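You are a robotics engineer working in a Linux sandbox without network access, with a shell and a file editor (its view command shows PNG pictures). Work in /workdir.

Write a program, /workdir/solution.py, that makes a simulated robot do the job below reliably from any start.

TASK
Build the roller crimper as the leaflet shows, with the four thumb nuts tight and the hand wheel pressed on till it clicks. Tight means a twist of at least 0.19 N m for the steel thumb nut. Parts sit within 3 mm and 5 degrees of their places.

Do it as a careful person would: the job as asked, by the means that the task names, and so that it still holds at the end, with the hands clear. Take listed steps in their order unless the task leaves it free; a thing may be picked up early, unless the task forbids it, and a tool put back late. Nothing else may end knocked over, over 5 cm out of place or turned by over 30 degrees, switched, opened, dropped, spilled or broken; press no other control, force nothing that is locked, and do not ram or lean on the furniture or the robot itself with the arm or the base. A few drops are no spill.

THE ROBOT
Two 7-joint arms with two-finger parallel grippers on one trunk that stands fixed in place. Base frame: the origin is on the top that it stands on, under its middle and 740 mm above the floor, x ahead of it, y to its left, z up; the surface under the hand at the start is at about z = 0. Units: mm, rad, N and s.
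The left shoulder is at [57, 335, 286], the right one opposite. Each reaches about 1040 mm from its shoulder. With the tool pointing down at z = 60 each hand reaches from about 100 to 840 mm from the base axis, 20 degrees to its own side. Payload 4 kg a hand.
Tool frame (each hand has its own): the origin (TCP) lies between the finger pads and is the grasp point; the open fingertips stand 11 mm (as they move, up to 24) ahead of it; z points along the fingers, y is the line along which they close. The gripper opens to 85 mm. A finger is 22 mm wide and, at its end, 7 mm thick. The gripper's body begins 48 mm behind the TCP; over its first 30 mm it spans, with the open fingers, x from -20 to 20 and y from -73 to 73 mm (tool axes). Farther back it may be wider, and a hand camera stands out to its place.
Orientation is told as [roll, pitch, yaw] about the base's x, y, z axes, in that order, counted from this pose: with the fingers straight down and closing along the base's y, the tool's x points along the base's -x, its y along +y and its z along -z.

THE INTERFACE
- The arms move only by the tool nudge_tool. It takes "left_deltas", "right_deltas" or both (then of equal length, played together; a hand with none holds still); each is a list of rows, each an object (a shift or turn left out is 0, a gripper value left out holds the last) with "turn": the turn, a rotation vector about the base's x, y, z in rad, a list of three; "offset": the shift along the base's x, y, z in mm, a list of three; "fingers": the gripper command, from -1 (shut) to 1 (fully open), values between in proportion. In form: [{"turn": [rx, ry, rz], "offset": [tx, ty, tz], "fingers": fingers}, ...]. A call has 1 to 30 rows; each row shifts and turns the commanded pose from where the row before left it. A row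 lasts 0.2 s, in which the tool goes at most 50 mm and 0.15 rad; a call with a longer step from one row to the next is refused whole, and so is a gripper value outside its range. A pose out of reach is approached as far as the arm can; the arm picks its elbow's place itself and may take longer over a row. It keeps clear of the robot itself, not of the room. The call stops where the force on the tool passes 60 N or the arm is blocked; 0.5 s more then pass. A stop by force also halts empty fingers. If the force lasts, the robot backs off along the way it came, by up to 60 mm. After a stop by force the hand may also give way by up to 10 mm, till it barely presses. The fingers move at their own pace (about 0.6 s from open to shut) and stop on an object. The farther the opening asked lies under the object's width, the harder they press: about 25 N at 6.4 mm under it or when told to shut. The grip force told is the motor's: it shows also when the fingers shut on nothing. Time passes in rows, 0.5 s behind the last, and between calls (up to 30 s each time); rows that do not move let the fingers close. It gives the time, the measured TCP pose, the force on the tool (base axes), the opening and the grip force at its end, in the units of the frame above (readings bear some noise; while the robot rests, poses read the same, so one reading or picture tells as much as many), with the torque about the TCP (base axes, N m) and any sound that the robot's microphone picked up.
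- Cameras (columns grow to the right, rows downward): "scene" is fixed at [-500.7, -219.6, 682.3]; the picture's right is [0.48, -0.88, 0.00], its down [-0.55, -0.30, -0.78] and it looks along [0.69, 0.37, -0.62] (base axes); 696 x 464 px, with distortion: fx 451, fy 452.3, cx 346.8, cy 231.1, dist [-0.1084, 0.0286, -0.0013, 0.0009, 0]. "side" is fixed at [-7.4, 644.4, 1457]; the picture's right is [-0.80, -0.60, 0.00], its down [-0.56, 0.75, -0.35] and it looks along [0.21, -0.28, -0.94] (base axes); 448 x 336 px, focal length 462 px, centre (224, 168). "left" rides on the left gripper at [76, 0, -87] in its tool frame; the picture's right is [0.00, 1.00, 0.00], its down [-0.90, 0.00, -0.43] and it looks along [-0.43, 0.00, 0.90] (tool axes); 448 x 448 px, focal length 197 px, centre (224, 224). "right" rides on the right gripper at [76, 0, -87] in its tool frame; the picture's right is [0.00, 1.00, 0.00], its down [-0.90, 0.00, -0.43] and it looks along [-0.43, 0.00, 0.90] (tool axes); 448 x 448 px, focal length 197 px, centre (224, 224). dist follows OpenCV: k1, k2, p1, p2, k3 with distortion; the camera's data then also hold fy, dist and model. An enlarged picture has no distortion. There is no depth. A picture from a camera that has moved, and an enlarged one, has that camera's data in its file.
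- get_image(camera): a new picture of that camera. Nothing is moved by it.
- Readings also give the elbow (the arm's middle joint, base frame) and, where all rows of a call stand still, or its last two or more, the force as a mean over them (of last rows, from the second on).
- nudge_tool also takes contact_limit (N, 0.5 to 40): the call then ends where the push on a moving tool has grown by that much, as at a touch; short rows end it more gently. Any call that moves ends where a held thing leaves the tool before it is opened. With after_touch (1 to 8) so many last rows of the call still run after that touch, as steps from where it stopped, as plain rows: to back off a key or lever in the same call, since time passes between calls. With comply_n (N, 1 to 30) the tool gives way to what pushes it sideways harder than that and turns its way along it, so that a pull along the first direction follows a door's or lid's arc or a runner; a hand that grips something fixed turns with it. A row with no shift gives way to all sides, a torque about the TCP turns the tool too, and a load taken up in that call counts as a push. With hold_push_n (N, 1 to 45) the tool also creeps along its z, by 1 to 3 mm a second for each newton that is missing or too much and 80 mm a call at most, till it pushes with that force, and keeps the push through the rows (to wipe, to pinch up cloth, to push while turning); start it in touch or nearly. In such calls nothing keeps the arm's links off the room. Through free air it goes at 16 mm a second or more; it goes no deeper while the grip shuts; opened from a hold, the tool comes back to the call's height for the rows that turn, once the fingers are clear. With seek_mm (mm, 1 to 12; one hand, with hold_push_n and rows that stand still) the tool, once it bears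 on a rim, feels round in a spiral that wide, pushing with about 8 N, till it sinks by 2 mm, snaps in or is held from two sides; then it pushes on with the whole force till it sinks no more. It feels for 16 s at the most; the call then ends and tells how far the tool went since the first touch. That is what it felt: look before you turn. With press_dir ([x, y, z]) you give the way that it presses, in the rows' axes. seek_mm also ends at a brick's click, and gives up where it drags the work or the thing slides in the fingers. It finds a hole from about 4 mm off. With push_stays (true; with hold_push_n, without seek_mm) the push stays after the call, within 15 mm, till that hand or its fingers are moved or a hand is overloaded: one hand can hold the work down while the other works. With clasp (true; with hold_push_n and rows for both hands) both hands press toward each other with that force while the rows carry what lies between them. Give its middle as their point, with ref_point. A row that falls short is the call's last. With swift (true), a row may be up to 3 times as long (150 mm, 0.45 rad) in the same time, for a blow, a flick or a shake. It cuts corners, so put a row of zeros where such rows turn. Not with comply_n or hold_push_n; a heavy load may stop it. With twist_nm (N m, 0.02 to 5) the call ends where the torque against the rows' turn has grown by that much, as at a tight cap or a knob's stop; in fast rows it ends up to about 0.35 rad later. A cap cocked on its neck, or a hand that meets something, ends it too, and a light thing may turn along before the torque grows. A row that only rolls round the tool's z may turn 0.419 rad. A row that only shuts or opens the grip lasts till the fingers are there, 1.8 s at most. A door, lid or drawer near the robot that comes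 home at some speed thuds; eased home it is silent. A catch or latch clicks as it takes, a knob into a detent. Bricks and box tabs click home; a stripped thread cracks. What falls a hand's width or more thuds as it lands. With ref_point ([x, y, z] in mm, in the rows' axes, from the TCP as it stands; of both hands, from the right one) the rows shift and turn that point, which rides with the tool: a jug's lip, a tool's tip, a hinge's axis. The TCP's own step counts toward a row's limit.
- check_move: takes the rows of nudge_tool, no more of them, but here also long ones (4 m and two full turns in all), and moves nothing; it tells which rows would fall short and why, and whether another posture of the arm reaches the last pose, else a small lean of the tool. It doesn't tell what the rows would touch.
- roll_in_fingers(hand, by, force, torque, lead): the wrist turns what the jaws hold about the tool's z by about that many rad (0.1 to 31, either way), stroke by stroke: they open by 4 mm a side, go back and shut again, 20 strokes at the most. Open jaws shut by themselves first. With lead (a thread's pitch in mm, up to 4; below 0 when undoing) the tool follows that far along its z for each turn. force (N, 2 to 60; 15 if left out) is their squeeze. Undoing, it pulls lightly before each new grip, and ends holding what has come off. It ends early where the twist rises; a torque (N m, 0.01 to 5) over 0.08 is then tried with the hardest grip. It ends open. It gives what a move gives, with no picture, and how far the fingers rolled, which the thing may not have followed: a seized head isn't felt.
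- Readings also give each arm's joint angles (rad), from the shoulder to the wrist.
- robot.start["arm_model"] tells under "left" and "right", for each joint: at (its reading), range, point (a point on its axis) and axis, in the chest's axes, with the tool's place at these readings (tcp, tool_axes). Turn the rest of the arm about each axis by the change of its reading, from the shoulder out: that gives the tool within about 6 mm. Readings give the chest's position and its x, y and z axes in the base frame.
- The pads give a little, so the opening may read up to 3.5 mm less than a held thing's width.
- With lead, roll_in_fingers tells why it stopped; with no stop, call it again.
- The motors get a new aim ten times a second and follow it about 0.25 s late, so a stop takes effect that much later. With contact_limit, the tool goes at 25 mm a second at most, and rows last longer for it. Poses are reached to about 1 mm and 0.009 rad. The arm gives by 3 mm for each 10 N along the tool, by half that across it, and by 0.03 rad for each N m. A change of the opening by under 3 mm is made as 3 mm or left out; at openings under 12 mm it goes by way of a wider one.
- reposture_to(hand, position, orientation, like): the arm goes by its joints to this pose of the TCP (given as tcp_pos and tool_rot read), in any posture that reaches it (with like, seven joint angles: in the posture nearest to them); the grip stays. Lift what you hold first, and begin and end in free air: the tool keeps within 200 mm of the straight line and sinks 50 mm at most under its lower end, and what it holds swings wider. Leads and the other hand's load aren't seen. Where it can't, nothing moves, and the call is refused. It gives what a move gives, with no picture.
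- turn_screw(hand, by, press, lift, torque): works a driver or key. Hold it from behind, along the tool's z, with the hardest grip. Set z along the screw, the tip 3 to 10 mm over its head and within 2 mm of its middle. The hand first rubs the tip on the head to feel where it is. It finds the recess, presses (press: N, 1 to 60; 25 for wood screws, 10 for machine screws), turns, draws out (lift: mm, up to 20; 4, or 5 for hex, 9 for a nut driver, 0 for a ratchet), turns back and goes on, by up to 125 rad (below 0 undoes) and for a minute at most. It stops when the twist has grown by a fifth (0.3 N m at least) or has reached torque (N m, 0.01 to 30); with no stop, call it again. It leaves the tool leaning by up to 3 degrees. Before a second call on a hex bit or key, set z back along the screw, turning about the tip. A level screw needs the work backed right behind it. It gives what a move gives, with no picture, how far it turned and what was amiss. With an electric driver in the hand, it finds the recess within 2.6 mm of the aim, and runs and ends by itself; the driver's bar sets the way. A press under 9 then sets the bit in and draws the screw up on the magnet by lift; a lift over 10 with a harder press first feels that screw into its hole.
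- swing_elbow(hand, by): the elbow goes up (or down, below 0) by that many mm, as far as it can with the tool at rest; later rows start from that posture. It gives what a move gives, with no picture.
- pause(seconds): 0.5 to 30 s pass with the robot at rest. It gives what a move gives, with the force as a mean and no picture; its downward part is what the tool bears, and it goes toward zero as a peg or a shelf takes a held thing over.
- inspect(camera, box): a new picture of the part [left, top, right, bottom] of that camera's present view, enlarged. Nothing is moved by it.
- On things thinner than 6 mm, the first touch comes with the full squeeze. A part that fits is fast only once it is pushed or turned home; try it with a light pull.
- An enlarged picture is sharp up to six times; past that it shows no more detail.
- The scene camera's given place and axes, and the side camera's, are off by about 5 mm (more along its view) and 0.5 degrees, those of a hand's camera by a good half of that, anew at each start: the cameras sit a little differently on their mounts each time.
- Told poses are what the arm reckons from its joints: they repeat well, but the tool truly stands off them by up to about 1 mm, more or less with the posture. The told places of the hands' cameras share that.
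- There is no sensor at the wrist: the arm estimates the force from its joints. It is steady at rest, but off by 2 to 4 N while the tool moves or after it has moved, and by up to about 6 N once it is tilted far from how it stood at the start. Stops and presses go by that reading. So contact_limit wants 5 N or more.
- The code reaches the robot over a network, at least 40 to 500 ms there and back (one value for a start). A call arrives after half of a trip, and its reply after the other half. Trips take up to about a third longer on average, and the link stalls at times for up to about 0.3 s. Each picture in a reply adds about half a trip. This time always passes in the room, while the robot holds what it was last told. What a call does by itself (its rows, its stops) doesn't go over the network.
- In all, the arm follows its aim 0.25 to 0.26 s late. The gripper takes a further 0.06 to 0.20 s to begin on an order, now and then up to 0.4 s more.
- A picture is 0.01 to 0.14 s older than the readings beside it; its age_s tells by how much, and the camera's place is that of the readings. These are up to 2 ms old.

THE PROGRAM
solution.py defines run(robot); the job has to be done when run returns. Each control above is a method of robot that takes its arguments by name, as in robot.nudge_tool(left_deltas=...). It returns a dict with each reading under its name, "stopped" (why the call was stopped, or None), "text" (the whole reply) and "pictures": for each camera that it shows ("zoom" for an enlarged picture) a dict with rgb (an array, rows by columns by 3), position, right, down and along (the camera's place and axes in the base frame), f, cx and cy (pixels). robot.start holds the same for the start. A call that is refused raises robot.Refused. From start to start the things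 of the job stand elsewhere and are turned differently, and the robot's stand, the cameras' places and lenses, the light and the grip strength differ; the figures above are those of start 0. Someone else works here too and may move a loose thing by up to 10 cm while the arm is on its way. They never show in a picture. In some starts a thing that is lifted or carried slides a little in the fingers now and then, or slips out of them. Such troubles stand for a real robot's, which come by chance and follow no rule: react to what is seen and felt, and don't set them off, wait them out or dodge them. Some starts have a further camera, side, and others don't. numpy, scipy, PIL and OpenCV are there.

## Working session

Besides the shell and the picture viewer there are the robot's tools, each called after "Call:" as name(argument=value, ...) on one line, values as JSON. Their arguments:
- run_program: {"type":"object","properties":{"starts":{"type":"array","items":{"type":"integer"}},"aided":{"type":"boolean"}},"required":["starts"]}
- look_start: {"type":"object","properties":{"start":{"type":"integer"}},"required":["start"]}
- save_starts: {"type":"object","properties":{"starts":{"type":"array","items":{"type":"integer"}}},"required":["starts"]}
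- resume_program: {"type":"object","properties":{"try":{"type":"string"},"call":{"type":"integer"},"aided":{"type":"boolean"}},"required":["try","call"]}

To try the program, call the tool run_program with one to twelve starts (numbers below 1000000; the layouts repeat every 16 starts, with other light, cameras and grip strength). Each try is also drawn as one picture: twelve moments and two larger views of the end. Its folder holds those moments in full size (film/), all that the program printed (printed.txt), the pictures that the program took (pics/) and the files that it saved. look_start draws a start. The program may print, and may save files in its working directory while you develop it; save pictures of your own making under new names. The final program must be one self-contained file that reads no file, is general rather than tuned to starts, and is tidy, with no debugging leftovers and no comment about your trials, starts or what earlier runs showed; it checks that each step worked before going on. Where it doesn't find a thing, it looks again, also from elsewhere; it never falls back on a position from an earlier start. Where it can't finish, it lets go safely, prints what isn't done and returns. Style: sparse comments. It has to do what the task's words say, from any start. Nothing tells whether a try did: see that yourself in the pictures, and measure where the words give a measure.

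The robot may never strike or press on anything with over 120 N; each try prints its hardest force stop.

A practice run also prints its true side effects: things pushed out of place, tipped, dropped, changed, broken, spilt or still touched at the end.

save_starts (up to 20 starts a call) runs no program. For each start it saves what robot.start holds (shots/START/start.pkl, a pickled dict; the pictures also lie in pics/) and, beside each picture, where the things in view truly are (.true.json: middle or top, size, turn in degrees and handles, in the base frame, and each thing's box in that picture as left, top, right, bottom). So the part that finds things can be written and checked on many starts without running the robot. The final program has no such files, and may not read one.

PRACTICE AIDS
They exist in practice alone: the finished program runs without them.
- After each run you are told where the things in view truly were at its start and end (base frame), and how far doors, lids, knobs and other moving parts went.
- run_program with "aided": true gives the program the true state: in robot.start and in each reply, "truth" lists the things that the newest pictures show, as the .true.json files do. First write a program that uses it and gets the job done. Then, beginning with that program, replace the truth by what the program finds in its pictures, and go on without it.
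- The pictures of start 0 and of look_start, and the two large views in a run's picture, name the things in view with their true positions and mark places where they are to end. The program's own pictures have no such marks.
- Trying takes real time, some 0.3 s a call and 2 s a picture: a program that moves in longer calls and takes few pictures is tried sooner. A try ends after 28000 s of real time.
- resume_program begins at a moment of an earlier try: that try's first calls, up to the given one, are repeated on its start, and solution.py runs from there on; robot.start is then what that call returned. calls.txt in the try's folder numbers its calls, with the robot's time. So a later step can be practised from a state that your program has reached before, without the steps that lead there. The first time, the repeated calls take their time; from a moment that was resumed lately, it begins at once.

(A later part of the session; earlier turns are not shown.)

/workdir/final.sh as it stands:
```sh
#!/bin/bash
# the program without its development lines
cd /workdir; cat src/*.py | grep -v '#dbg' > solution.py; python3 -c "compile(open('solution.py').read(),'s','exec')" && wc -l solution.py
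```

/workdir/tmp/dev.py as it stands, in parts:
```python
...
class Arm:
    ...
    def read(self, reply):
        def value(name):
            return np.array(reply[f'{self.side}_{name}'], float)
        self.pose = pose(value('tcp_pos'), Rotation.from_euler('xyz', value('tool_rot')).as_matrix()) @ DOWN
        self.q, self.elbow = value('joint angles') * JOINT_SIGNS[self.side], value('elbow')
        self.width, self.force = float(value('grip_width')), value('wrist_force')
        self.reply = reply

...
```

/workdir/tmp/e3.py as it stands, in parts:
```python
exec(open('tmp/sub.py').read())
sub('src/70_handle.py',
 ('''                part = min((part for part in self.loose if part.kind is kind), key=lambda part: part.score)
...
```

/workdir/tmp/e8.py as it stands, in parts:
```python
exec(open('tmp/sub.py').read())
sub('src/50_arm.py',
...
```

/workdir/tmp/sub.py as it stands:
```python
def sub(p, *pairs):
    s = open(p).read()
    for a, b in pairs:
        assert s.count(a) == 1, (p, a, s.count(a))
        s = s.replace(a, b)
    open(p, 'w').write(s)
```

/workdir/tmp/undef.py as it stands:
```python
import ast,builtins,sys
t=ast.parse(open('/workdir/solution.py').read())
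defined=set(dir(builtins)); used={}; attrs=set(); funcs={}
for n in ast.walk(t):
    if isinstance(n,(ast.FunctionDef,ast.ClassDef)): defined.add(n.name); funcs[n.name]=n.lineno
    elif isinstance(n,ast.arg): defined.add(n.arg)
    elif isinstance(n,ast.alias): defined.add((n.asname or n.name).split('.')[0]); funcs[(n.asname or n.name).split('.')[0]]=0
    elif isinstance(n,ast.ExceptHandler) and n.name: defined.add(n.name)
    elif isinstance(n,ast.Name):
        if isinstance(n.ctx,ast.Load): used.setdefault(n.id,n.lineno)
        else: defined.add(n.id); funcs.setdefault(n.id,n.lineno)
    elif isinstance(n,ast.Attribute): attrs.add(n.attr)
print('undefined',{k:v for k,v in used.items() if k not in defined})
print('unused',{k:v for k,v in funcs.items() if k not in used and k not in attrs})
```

```bash
cd /workdir && cp tmp/final_v3.py solution.py; grep -v "wide\|overview" runs/078_start419/log.txt | cut -c1-190 | head -90
```

```text
calibrate left 0.86
elbow 661.0 [ 11.2 450.2 686. ] [ 1.91  0.31  0.28  1.39 -0.09  1.46  0.08] None
elbow 613.8 [ 157.  -122.2  639.1] [ 1.16  0.58  0.03  1.4  -0.01  1.16 -1.69] None
calibrate right 0.87
## spring bush call 282 t 635.4
   examine 3 spring bush 0.31 [0.28 0.4  0.4 ] [301.32 255.38  17.96] [ 0. -0.  1.] 
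   examine 4 spring bush 0.31 [0.28 0.4  0.4 ] [301.32 255.38  17.96] [ 0. -0.  1.] 
   examine 5 spring bush 0.31 [0.28 0.4  0.4 ] [301.32 255.38  17.96] [ 0. -0.  1.] 
elbow 584.1 [180. -74. 598.] [ 1.15  0.73 -0.31  1.49  0.64  1.09  1.09] None
   examine 10 spring bush 0.73 [0.66 0.95 0.95] [298.99 253.96  17.64] [ 1.  0. -0.] 
   examine 11 spring bush 0.73 [0.66 0.95 0.95] [298.99 253.96  17.64] [ 1.  0. -0.] 
   examine 12 spring bush 0.73 [0.66 0.95 0.95] [298.99 253.96  17.64] [ 1.  0. -0.] 
plan spring bush left [299. 254.  18.] 40.06 0.95 0 rake False [28. -5. 21.]
elbow 519.9 [278.9  71.9 535. ] [-0.89  0.94 -0.13  1.53  0.42  1.61 -1.37] None
   fitted 13 0.76 [] [1.83 0.05 0.  ]
   STOP 688.5 err [0. 0. 0.] [-0. -0.  0.] z 43.5 F [-0.1 -0.1 -1.1] w 0.0 stopped in row 8 (left hand): the force on the tool changed by as much as was asked; the commanded pose now li 
   touched -1.8 688.5 err [0. 0. 0.] [-0. -0.  0.] z 43.5 F [-0.1 -0.1 -1.1] w 0.0 stopped in row 8 (left hand): the force on the tool changed by as much as was asked; the commanded pose now
   pressed 689.5 err [0.  0.1 1.6] [ 2.  4. -0.] z 43.6 F [ 0.2 -0.1  4. ] w 0.0  
   dragged [ -0. -40.   0.] 692.4 err [0.4 1.6 1.5] [ 1.  4. -1.] z 43.5 F [-0.2  3.7  8.4] w 0.0  
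Trying again: the spring bush could not be picked up where it lay.
## spring bush call 316 t 695.6
sighted 0.4533807039260864 [210.86 340.22   8.  ]
sighted 0.403319388628006 [215.86 311.22   8.  ]
   examine 18 spring bush 0.66 [0.64 0.72 0.72] [301.13 254.4   17.4 ] [-1. -0.  0.] 
   examine 19 spring bush 0.66 [0.64 0.72 0.72] [301.13 254.4   17.4 ] [-1. -0.  0.] 
   examine 20 spring bush 0.66 [0.64 0.72 0.72] [301.13 254.4   17.4 ] [-1. -0.  0.] 
plan spring bush left [301. 254.  17.] 40.23 0.75 0 rake False [-30.  -0. -17.]
elbow 548.0 [249.  127.1 601.9] [-0.84  0.72 -0.1   1.74  0.38  1.39  1.83] None
   fitted 21 0.72 [] [-0.5  -0.34 -0.  ]
   touched -2.3 731.6 err [ 1.1 -0.6  0.7] [-1.  2. -3.] z 45.4 F [-0.4 -0.2  0.5] w 0.0  
   pressed 732.6 err [ 1.1 -0.6  1.9] [-0.  2. -1.] z 45.1 F [-0.6  0.   5.1] w 0.0  
   dragged [ -0. -40.   0.] 735.4 err [ 0.8 -0.7  0.9] [-1.  2. -3.] z 44.1 F [ 0.1  1.2 -0.3] w 0.0  
Trying again: the spring bush could not be picked up where it lay.
## spring bush call 337 t 738.7
sighted 0.595058262348175 [248.63 467.67   8.  ]
sighted 0.5841255784034729 [226.63 467.67   8.  ]
sighted 0.451638400554657 [231.63 424.67   8.  ]
sighted 0.5142112374305725 [335.9  327.44   8.  ]
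sighted 0.5445832014083862 [336.03 327.95   8.  ]
elbow 669.9 [219.2 311.9 675. ] [-0.15  0.38  0.56  2.24 -0.29  0.96  0.1 ] None
   examine 26 spring bush 0.78 [0.77 0.81 0.81] [299.35 252.98  17.1 ] [ 1. -0.  0.] 
   examine 27 spring bush 0.78 [0.77 0.81 0.81] [299.35 252.98  17.1 ] [ 1. -0.  0.] 
   examine 28 spring bush 0.78 [0.77 0.81 0.81] [299.35 252.98  17.1 ] [ 1. -0.  0.] 
plan spring bush right [299. 253.  17.] 42.69 0.75 0 rake False [ 30.   9. -15.]
   fitted 29 0.84 [] [-2.92  0.59  0.  ]
   touched -1.8 775.1 err [0.7 0.9 1.2] [ 2.  4. -0.] z 45.6 F [-0.3 -1.8  2.3] w 0.0  
   pressed 776.2 err [0.8 0.9 2.5] [ 4.  5. -0.] z 45.4 F [-0.8 -2.9  5.4] w 0.0  
   dragged [ -0. -40.   0.] 779.0 err [0.7 1.7 1.1] [ 2.  4. -1.] z 44.0 F [-1.3 -0.9  1.9] w 0.0  
Trying again: the spring bush could not be picked up where it lay.
## spring bush call 359 t 782.2
sighted 0.5037452578544617 [286.67 269.83   8.  ]
sighted 0.4018550217151642 [159.95 282.14   8.  ]
   examine 34 spring bush 0.78 [0.73 0.9  0.9 ] [299.79 255.32  17.16] [1. 0. 0.] 
   examine 35 spring bush 0.78 [0.73 0.9  0.9 ] [299.79 255.32  17.16] [1. 0. 0.] 
   examine 36 spring bush 0.78 [0.73 0.9  0.9 ] [299.79 255.32  17.16] [1. 0. 0.] 
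plan spring bush left [300. 255.  17.] 43.05 0.95 0 rake False [ 28.  11. -19.]
elbow 698.0 [  35.  -383.   702.9] [ 0.99 -0.15 -0.87  1.84 -0.11  1.4   0.15] None
elbow 485.0 [307.   72.9 509.1] [-0.82  1.01  0.17  1.34  0.15  1.71 -1.26] None
   fitted 37 0.81 [] [-0.13 -0.03  0.  ]
   touched -2.1 817.9 err [0.1 0.  0.9] [-0. -4. -4.] z 42.7 F [0.1 1.  3.1] w 0.0  
   pressed 818.9 err [ 0.2 -0.1  2. ] [ 2. -1. -4.] z 42.3 F [-0.3  0.8  8.2] w 0.0  
   dragged [ -0. -40.   0.] 821.8 err [-0.4  2.3  0.5] [ 3. -4. -5.] z 40.8 F [-1.3  5.3  2.7] w 0.0  
Trying again: the spring bush could not be picked up where it lay.
## spring bush call 385 t 825.0
sighted 0.5396999716758728 [183.87 315.45   8.  ]
sighted 0.4828309416770935 [149.87 293.45   8.  ]
sighted 0.40630412101745605 [193.87 279.45   8.  ]
sighted 0.438487935571237 [-112.93  510.25    8.  ]
   examine 42 spring bush 0.69 [0.63 0.84 0.84] [300.82 254.71  17.3 ] [-1.  0.  0.] 
   examine 43 spring bush 0.69 [0.63 0.84 0.84] [300.82 254.71  17.3 ] [-1.  0.  0.] 
   examine 44 spring bush 0.69 [0.63 0.84 0.84] [300.82 254.71  17.3 ] [-1.  0.  0.] 
plan spring bush left [301. 255.  17.] 43.16 0.75 0 rake False [-30.  -9. -15.]
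elbow 562.0 [308.1 157.1 579. ] [-0.63  0.81 -0.17  1.58  0.32  1.52  1.72] None
   fitted 45 0.75 [] [-0.25 -0.43 -0.  ]
   touched -2.5 857.0 err [ 0.4 -1.1  0.5] [ 2.  1. -6.] z 45.1 F [-0.5  0.6  4.6] w 0.0  
   pressed 858.0 err [ 0.5 -1.1  1.7] [ 4.  2. -6.] z 44.8 F [-0.5  0.6  7.4] w 0.0  
   dragged [ -0. -40.   0.] 860.9 err [-0.5  0.6 -0.4] [ 4.  0. -6.] z 42.7 F [-0.5  3.8  3.9] w 0.0  
Trying again: the spring bush could not be picked up where it lay.
## spring bush call 406 t 864.1
sighted 0.6017872277209938 [191.52 477.92   8.  ]
sighted 0.5354465511018403 [171.52 468.92   8.  ]
sighted 0.45804500579833984 [185.52 434.92   8.  ]
sighted 0.41405025124549866 [241.11 295.2    8.  ]
sighted 0.4096466302871704 [315.46 333.13   8.  ]
sighted 0.4507558047771454 [316.97 411.25   8.  ]
   examine 52 spring bush 0.75 [0.71 0.88 0.88] [301.3  253.77  17.23] [ 1. -0. -0.] 
   examine 53 spring bush 0.75 [0.71 0.88 0.88] [301.3  253.77  17.23] [ 1. -0. -0.] 
   examine 54 spring bush 0.75 [0.71 0.88 0.88] [301.3  253.77  17.23] [ 1. -0. -0.] 
plan spring bush right [301. 254.  17.] 40.63 0.5 0 rake False [ 32.   9. -11.]
   fitted 55 0.79 [] [-1.46  0.16  0.  ]
```

```bash
cd /workdir && grep -v "wide\|overview\|sighted\|elbow" runs/078_start419/log.txt | awk '/examine/{n++; if(n%3!=1) next} {print}' | cut -c1-170 | sed -n '43,140p'
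```

```text
   dragged [ -0. -40.   0.] 860.9 err [-0.5  0.6 -0.4] [ 4.  0. -6.] z 42.7 F [-0.5  3.8  3.9] w 0.0  
Trying again: the spring bush could not be picked up where it lay.
## spring bush call 406 t 864.1
   examine 52 spring bush 0.75 [0.71 0.88 0.88] [301.3  253.77  17.23] [ 1. -0. -0.] 
plan spring bush right [301. 254.  17.] 40.63 0.5 0 rake False [ 32.   9. -11.]
   fitted 55 0.79 [] [-1.46  0.16  0.  ]
   touched -1.9 904.1 err [0.8 0.3 1.1] [ 5. -2. -1.] z 47.7 F [ 0.2 -2.2  2.9] w 0.0  
   pressed 905.1 err [1.  0.3 2.4] [ 5. -2. -1.] z 47.5 F [ 0.  -3.2  5.8] w 0.0  
   dragged [ -0. -40.   0.] 908.0 err [0.5 0.4 0.5] [ 5. -2. -1.] z 45.6 F [-0.8 -2.  -0.4] w 0.0  
Trying again: the spring bush could not be picked up where it lay.
## spring bush call 432 t 911.2
   examine 60 spring bush 0.8 [0.79 0.84 0.84] [301.36 255.02  16.87] [ 1. -0.  0.] 
plan spring bush left [301. 255.  17.] 44.54 0.75 0 rake False [ 30.  17. -10.]
   fitted 63 0.81 [] [-0.18 -0.08  0.  ]
   touched -1.9 942.1 err [-0.1 -0.4  1.1] [-1.  3. -3.] z 45.3 F [-1.1  1.1  4.4] w 0.0  
   pressed 943.1 err [-0.  -0.4  2.2] [ 1.  6. -1.] z 44.9 F [-1.   1.   9.5] w 0.0  
   dragged [ -0. -40.   0.] 946.0 err [-0.9  0.7 -0.3] [ 0.  4. -3.] z 42.4 F [-1.2  2.   3. ] w 0.0  
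Trying again: the spring bush could not be picked up where it lay.
## spring bush call 455 t 949.2
   examine 68 spring bush 0.8 [0.8  0.82 0.82] [300.92 253.69  16.96] [-1. -0.  0.] 
plan spring bush left [301. 254.  17.] 40.88 0.5 0 rake False [-32. -10. -11.]
   fitted 71 0.79 [] [ 0.06 -0.16  0.  ]
   STOP 978.1 err [0. 0. 0.] [-0.  0.  0.] z 47.7 F [0.8 0.1 2.2] w 0.0 stopped in row 8 (left hand): the force on the tool changed by as much as was asked; the commanded
   touched -1.7 978.1 err [0. 0. 0.] [-0.  0.  0.] z 47.7 F [0.8 0.1 2.2] w 0.0 stopped in row 8 (left hand): the force on the tool changed by as much as was asked; the c
   pressed 979.1 err [ 0.  -0.1  1.2] [-0.  0.  0.] z 47.4 F [0.8 0.5 6.1] w 0.0  
   dragged [ -0. -40.   0.] 982.0 err [-0.1  0.5 -0.3] [-2. -2. -0.] z 45.9 F [-0.4 -0.3 -0.9] w 0.0  
Trying again: the spring bush could not be picked up where it lay.
## spring bush call 475 t 985.2
   examine 76 spring bush 0.78 [0.72 0.93 0.93] [301.02 254.38  17.07] [-1. -0. -0.] 
plan spring bush left [301. 254.  17.] 44.41 0.95 0 rake False [-28. -16.   9.]
   fitted 79 0.96 [] [-0.35  0.46  0.  ]
   touched -2.2 1011.5 err [0.6 0.8 0.8] [-4. -0.  2.] z 42.5 F [-0.4  0.5  5.6] w 0.0  
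   pressed 1012.5 err [0.7 0.8 1.8] [-7.  2.  2.] z 42.0 F [-0.1  1.3 10.5] w 0.0  
   dragged [ -0. -40.   0.] 1015.4 err [1.  2.2 1.8] [-4.  3.  0.] z 42.0 F [-1.2  2.9 10.9] w 0.0  
Trying again: the spring bush could not be picked up where it lay.
## spring bush call 495 t 1019.2
   examine 84 spring bush 0.83 [0.78 0.99 0.99] [298.93 214.76  17.32] [ 1.  0. -0.] 
plan spring bush left [299. 215.  17.] 10.54 0.3 20.0 lift False [21. -3.  0.]
   fitted 87 0.93 [] [2.45 0.65 0.  ]
   STOP 1053.0 err [0. 0. 0.] [-0.  0. -0.] z 50.4 F [-0.1  0.7  2.9] w 20.0 stopped in row 11 (left hand): the force on the tool changed by as much as was asked; the com
   STOP 1054.2 err [0. 0. 0.] [-0. -0.  0.] z 50.4 F [0.  0.3 3.4] w 20.0 stopped in row 3 (left hand): the force on the tool changed by as much as was asked; the command
Trying again: the spring bush could not be picked up where it lay.
## spring bush call 514 t 1055.4
   examine 92 spring bush 0.87 [0.84 0.97 0.97] [299.33 214.51  17.56] [-1. -0.  0.] 
plan spring bush right [299. 215.  18.] 10.86 0.3 20.0 lift False [-21.   3.   0.]
   fitted 95 0.93 [] [-0.38  0.42  0.  ]
   shut 1084.8 err [0.3 0.5 0.7] [ 0. -0.  1.] z 39.2 F [-0.2 -0.1  0.2] w 15.9  
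pass on [173.34 -46.23   8.  ] [-0.96  0.3  -0.  ] 1
   STOP 1095.9 err [0. 0. 0.] [-0.  0. -0.] z 29.3 F [-0.9 -0.4 -1.3] w 15.9 stopped in row 9 (right hand): the force on the tool changed by as much as was asked; the com
   set down -0.2 1095.9 err [0. 0. 0.] [-0.  0. -0.] z 29.3 F [-0.9 -0.4 -1.3] w 15.9 stopped in row 9 (right hand): the force on the tool changed by as much as was asked
## spring bush call 538 t 1098.5
plan spring bush right [173. -46.   8.] 0.36 0.6 38.0 turn True [-19.   6.  17.]
   fitted 96 0.74 [] [ 0.41  3.32 -0.  ]
   shut 1108.6 err [-0.3  0.3  0.5] [3. 5. 5.] z 28.8 F [ 2.3 -0.7  1.3] w 14.8  
pass on [ 398.55 -145.77    8.  ] [0. 0. 1.] 0
   STOP 1124.1 err [0. 0. 0.] [0. 0. 0.] z 24.7 F [ 4.   0.5 -0.9] w 14.8 stopped in row 9 (right hand): the force on the tool changed by as much as was asked; the comman
   set down 0.3 1124.1 err [0. 0. 0.] [0. 0. 0.] z 24.7 F [ 4.   0.5 -0.9] w 14.8 stopped in row 9 (right hand): the force on the tool changed by as much as was asked; th
## spring bush call 551 t 1127.7
plan spring bush right [ 399. -146.    8.] 0.04 0.0 38.0 lift True [ 0.  0. 19.]
   fitted 97 0.83 0.89 [ 0.18 -0.71  0.  ]
   shut 1141.9 err [0.1 0.2 0.5] [-3. -1. -2.] z 27.8 F [-1.  -1.8 -1.2] w 15.9  
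   in hand 98 0.73 [ 0.44 -0.23  0.05] [ 0.02 -1.43  0.  ]
   slid 99 0.73 [ 0.43 -0.33 -0.08] [-0.59 -0.81 -0.  ]
   plate 100 1.0 [0.52 0.24] [-0.62]
   insert 0.0 0.0 left [-0.27  0.18 -0.45] 1152.4 err [0.3 0.1 1.9] [-0.  3. -1.] z 121.3 F [ 0.  -1.1  1.4] w 15.2  
   confirm 101 0.76 [-0.2   0.55  0.63] [-1.57 -3.16 -0.  ]
DONE
```

```bash
cd /workdir && ./final.sh && python3 tmp/undef.py && awk 'length>120' solution.py; grep -n "open(\|pickle\|truth\|dbg\|trace(\|tell(" solution.py; cp solution.py tmp/final_v4.py; cp -r src tmp/src_v13; diff tmp/final_v3.py solution.py; grep -n "#" solution.py | grep -v -- "-----"
```

```text
2297 solution.py
undefined {}
unused {'run': 2287, '_': 513}
482a483,496
> def touches(part):
>     """Poses in which an edge of the shut fingertips bears on a ring that has fallen on the plate, to rake it out."""
>     if part.kind.form == 'ring' and PLATE_TOP + 4 < part.pose[2, 3] < PLATE_TOP + 16:
>         body, axis = np.vstack([hull_points(solid) for solid in part.solids()]), part.pose[:3, 2]
>         top = shift(*part.pose[:2, 3], body[:, 2].max()) @ turn(np.arctan2(axis[1], axis[0]) * EZ)
>         for yaw, ahead, aside, quarter in itertools.product(CLOCK, (0, 6), (0, 5, -5, 9.5, -9.5), range(4)):
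>             edge, (deep, wide) = top @ turn(yaw * EZ) @ shift(ahead, aside), np.roll((11, 7), quarter)
>             if distance(part.solids(), carry(edge, grid([0], np.arange(1 - wide, wide), [-.6]))).min() < 0:
>                 for tilt in .5, .75, .95:
>                     tip = edge @ turn(tilt * EY) @ shift(-deep) @ turn(quarter * np.pi / 2 * EZ) @ DOWN
>                     cost = 26 + 3 * tilt + .2 * (ahead + abs(aside)) + 6 * abs(edge[:3, 1] @ axis)
>                     yield inv(part.pose) @ tip @ shift(z=-fingertip(0)), 0, cost, 'rake'
> 
> 
1774c1788,1789
<         if min(spacing(rigid, body, shift(*k * plan.back)) for k in steps) < min(spacing(rigid, body), 0) - 1.5:
---
>         lifted = min(spacing(rigid, body, shift(*k * plan.back)) for k in steps)
>         if plan.span and lifted < min(spacing(rigid, body), 0) - 1.5:
1776c1791
<         for spare in (22, 14, 8, 4):
---
>         for spare in (22, 14, 8, 4) if plan.span else (0,):
1791c1806,1807
<         for (grasp, width, cost, use), arm in itertools.product([*grasps(part), *rough_grasps(part)], self.arms):
---
>         holds = [*grasps(part), *rough_grasps(part), *touches(part)]
>         for (grasp, width, cost, use), arm in itertools.product(holds, self.arms):
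1842a1859,1861
>         if plan.use == 'rake':
>             self.rake(plan)
>             return False
1854c1873
<             self.drag(plan)
---
>             self.drag(plan, self.way_out(plan, 4))
1866,1867c1885,1886
<     def drag(self, plan):
<         """Pulls a hemmed-in part toward the open."""
---
>     def way_out(self, plan, lift):
>         """The shift that takes a hemmed-in part toward the open; a raked one must slide lengthwise, not roll."""
1869c1888
<             room = self.room(arm, [shift(*k * way) @ arm.aim for k in (.5, 1)], plan.opening, others)
---
>             room = self.room(plan.arm, [shift(*k * way) @ plan.tool for k in (.5, 1)], plan.opening, others)
1871c1890,1891
<             return free - 100 * (room < 0) - .1 * abs(way @ axis)
---
>             lengthwise = 2 * abs(way @ T[:3, 2]) if plan.use == 'rake' else -.1 * abs(way @ T[:3, 0])
>             return free + lengthwise - 100 * (min(room, free + 2) < 0)
1873,1877c1893,1898
<         arm, others, axis = plan.arm, self.scenery(but=plan.part), plan.part.pose[:3, 0]
<         body = beads(plan.part.solids())
<         way = max((carry(turn(a * EZ), (40, 0, 4)) for a in np.arange(16) * np.pi / 8), key=gain)
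<         arm.line(shift(*way) @ arm.aim, 4, contact_limit=20)
<         arm.grip(plan.opening)
---
>         others, body, T = self.scenery(but=plan.part), beads(plan.part.solids()), plan.part.pose
>         return max((carry(turn(a * EZ), (40, 0, lift)) for a in np.arange(16) * np.pi / 8), key=gain)
> 
>     def drag(self, plan, way):
>         plan.arm.line(shift(*way) @ plan.arm.aim, 4, contact_limit=20)
>         plan.arm.grip(plan.opening)
1878a1900,1908
> 
>     def rake(self, plan):
>         """Presses the shut fingertips lightly on a part that they cannot get round, and drags it by that."""
>         arm = plan.arm
>         if arm.line(shift(z=4) @ plan.tool, 4, contact_limit=10):
>             arm.line(shift(z=-3) @ plan.tool, 1, contact_limit=6)
>             arm.line(shift(z=-1.5) @ arm.aim, 1)
>             self.drag(plan, self.way_out(plan, 0))
>             arm.line(shift(z=6) @ arm.aim, 6)
94:# A solid is (pose, half sizes, radius of the edges along its z): a box or a cylinder.
383:# The leaflet's steps in their order, with the seats in the plate's frame.
1470:RIM = 30  # Searches leave out this strip along the table's edges at first, as walls and floor mimic parts.
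1702:        # A part that has come to rest at the far wall shows where that wall really is.
1920:        # One view tells little of how far off a small part is, or of where a roller ends.
2163:        # The press has bent the arm and taken up the roller's end play; both are undone.
```

```bash
cd /workdir && python3 - <<'E'
exec(open('tmp/sub.py').read())
sub('src/70_handle.py',("            return free + lengthwise - 100 * (min(room, free + 2) < 0)\n","            return free + lengthwise - 100 * (free < -2) - 200 * (room < 0)\n"))
E
./build.sh tmp/dbg.py && cp solution.py tmp/dev.py && ./final.sh && python3 tmp/undef.py && awk 'length>120' solution.py; cp solution.py tmp/final_v4.py; rm -rf tmp/src_v13; cp -r src tmp/src_v13; for i in 0 1; do python3 tmp/t39.py $i & done | grep rake
```

```text
2384 solution.py
2297 solution.py
undefined {}
unused {'run': 2287, '_': 513}
419 1.8s left rake 40.1 z [-0.67 -0.1  -0.73] x [-0.15  0.99 -0.  ] op 0 way [40. -0.  0.] then ('rake', np.float64(37.9))
lie Y 1.9s left rake 40.9 z [-0.   -0.48 -0.88] x [ 1. -0.  0.] op 0 way [ 0. 40.  0.] then ('lift', np.float64(6.4))
nut 7.4s right rake 32.9 z [-0.24 -0.41 -0.88] x [-0.86  0.5  -0.  ] op 0 way [15. 37.  0.] then ('lift', np.float64(0.4))
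stand 6.5s left rake 34.5 z [-0.71 -0.4  -0.58] x [-0.5   0.87 -0.  ] op 0 way [15. 37.  0.] then ('lift', np.float64(0.4))
nut ud 7.0s right rake 39.0 z [ 0.24  0.42 -0.88] x [-0.87  0.5   0.  ] op 0 way [ -0. -40.   0.] then ('turn', np.float64(2.7))
front 2.9s right rake 45.3 z [ 0.24  0.42 -0.88] x [-0.87  0.5   0.  ] op 0 way [-40.   0.   0.] then ('lift', np.float64(10.8))
```

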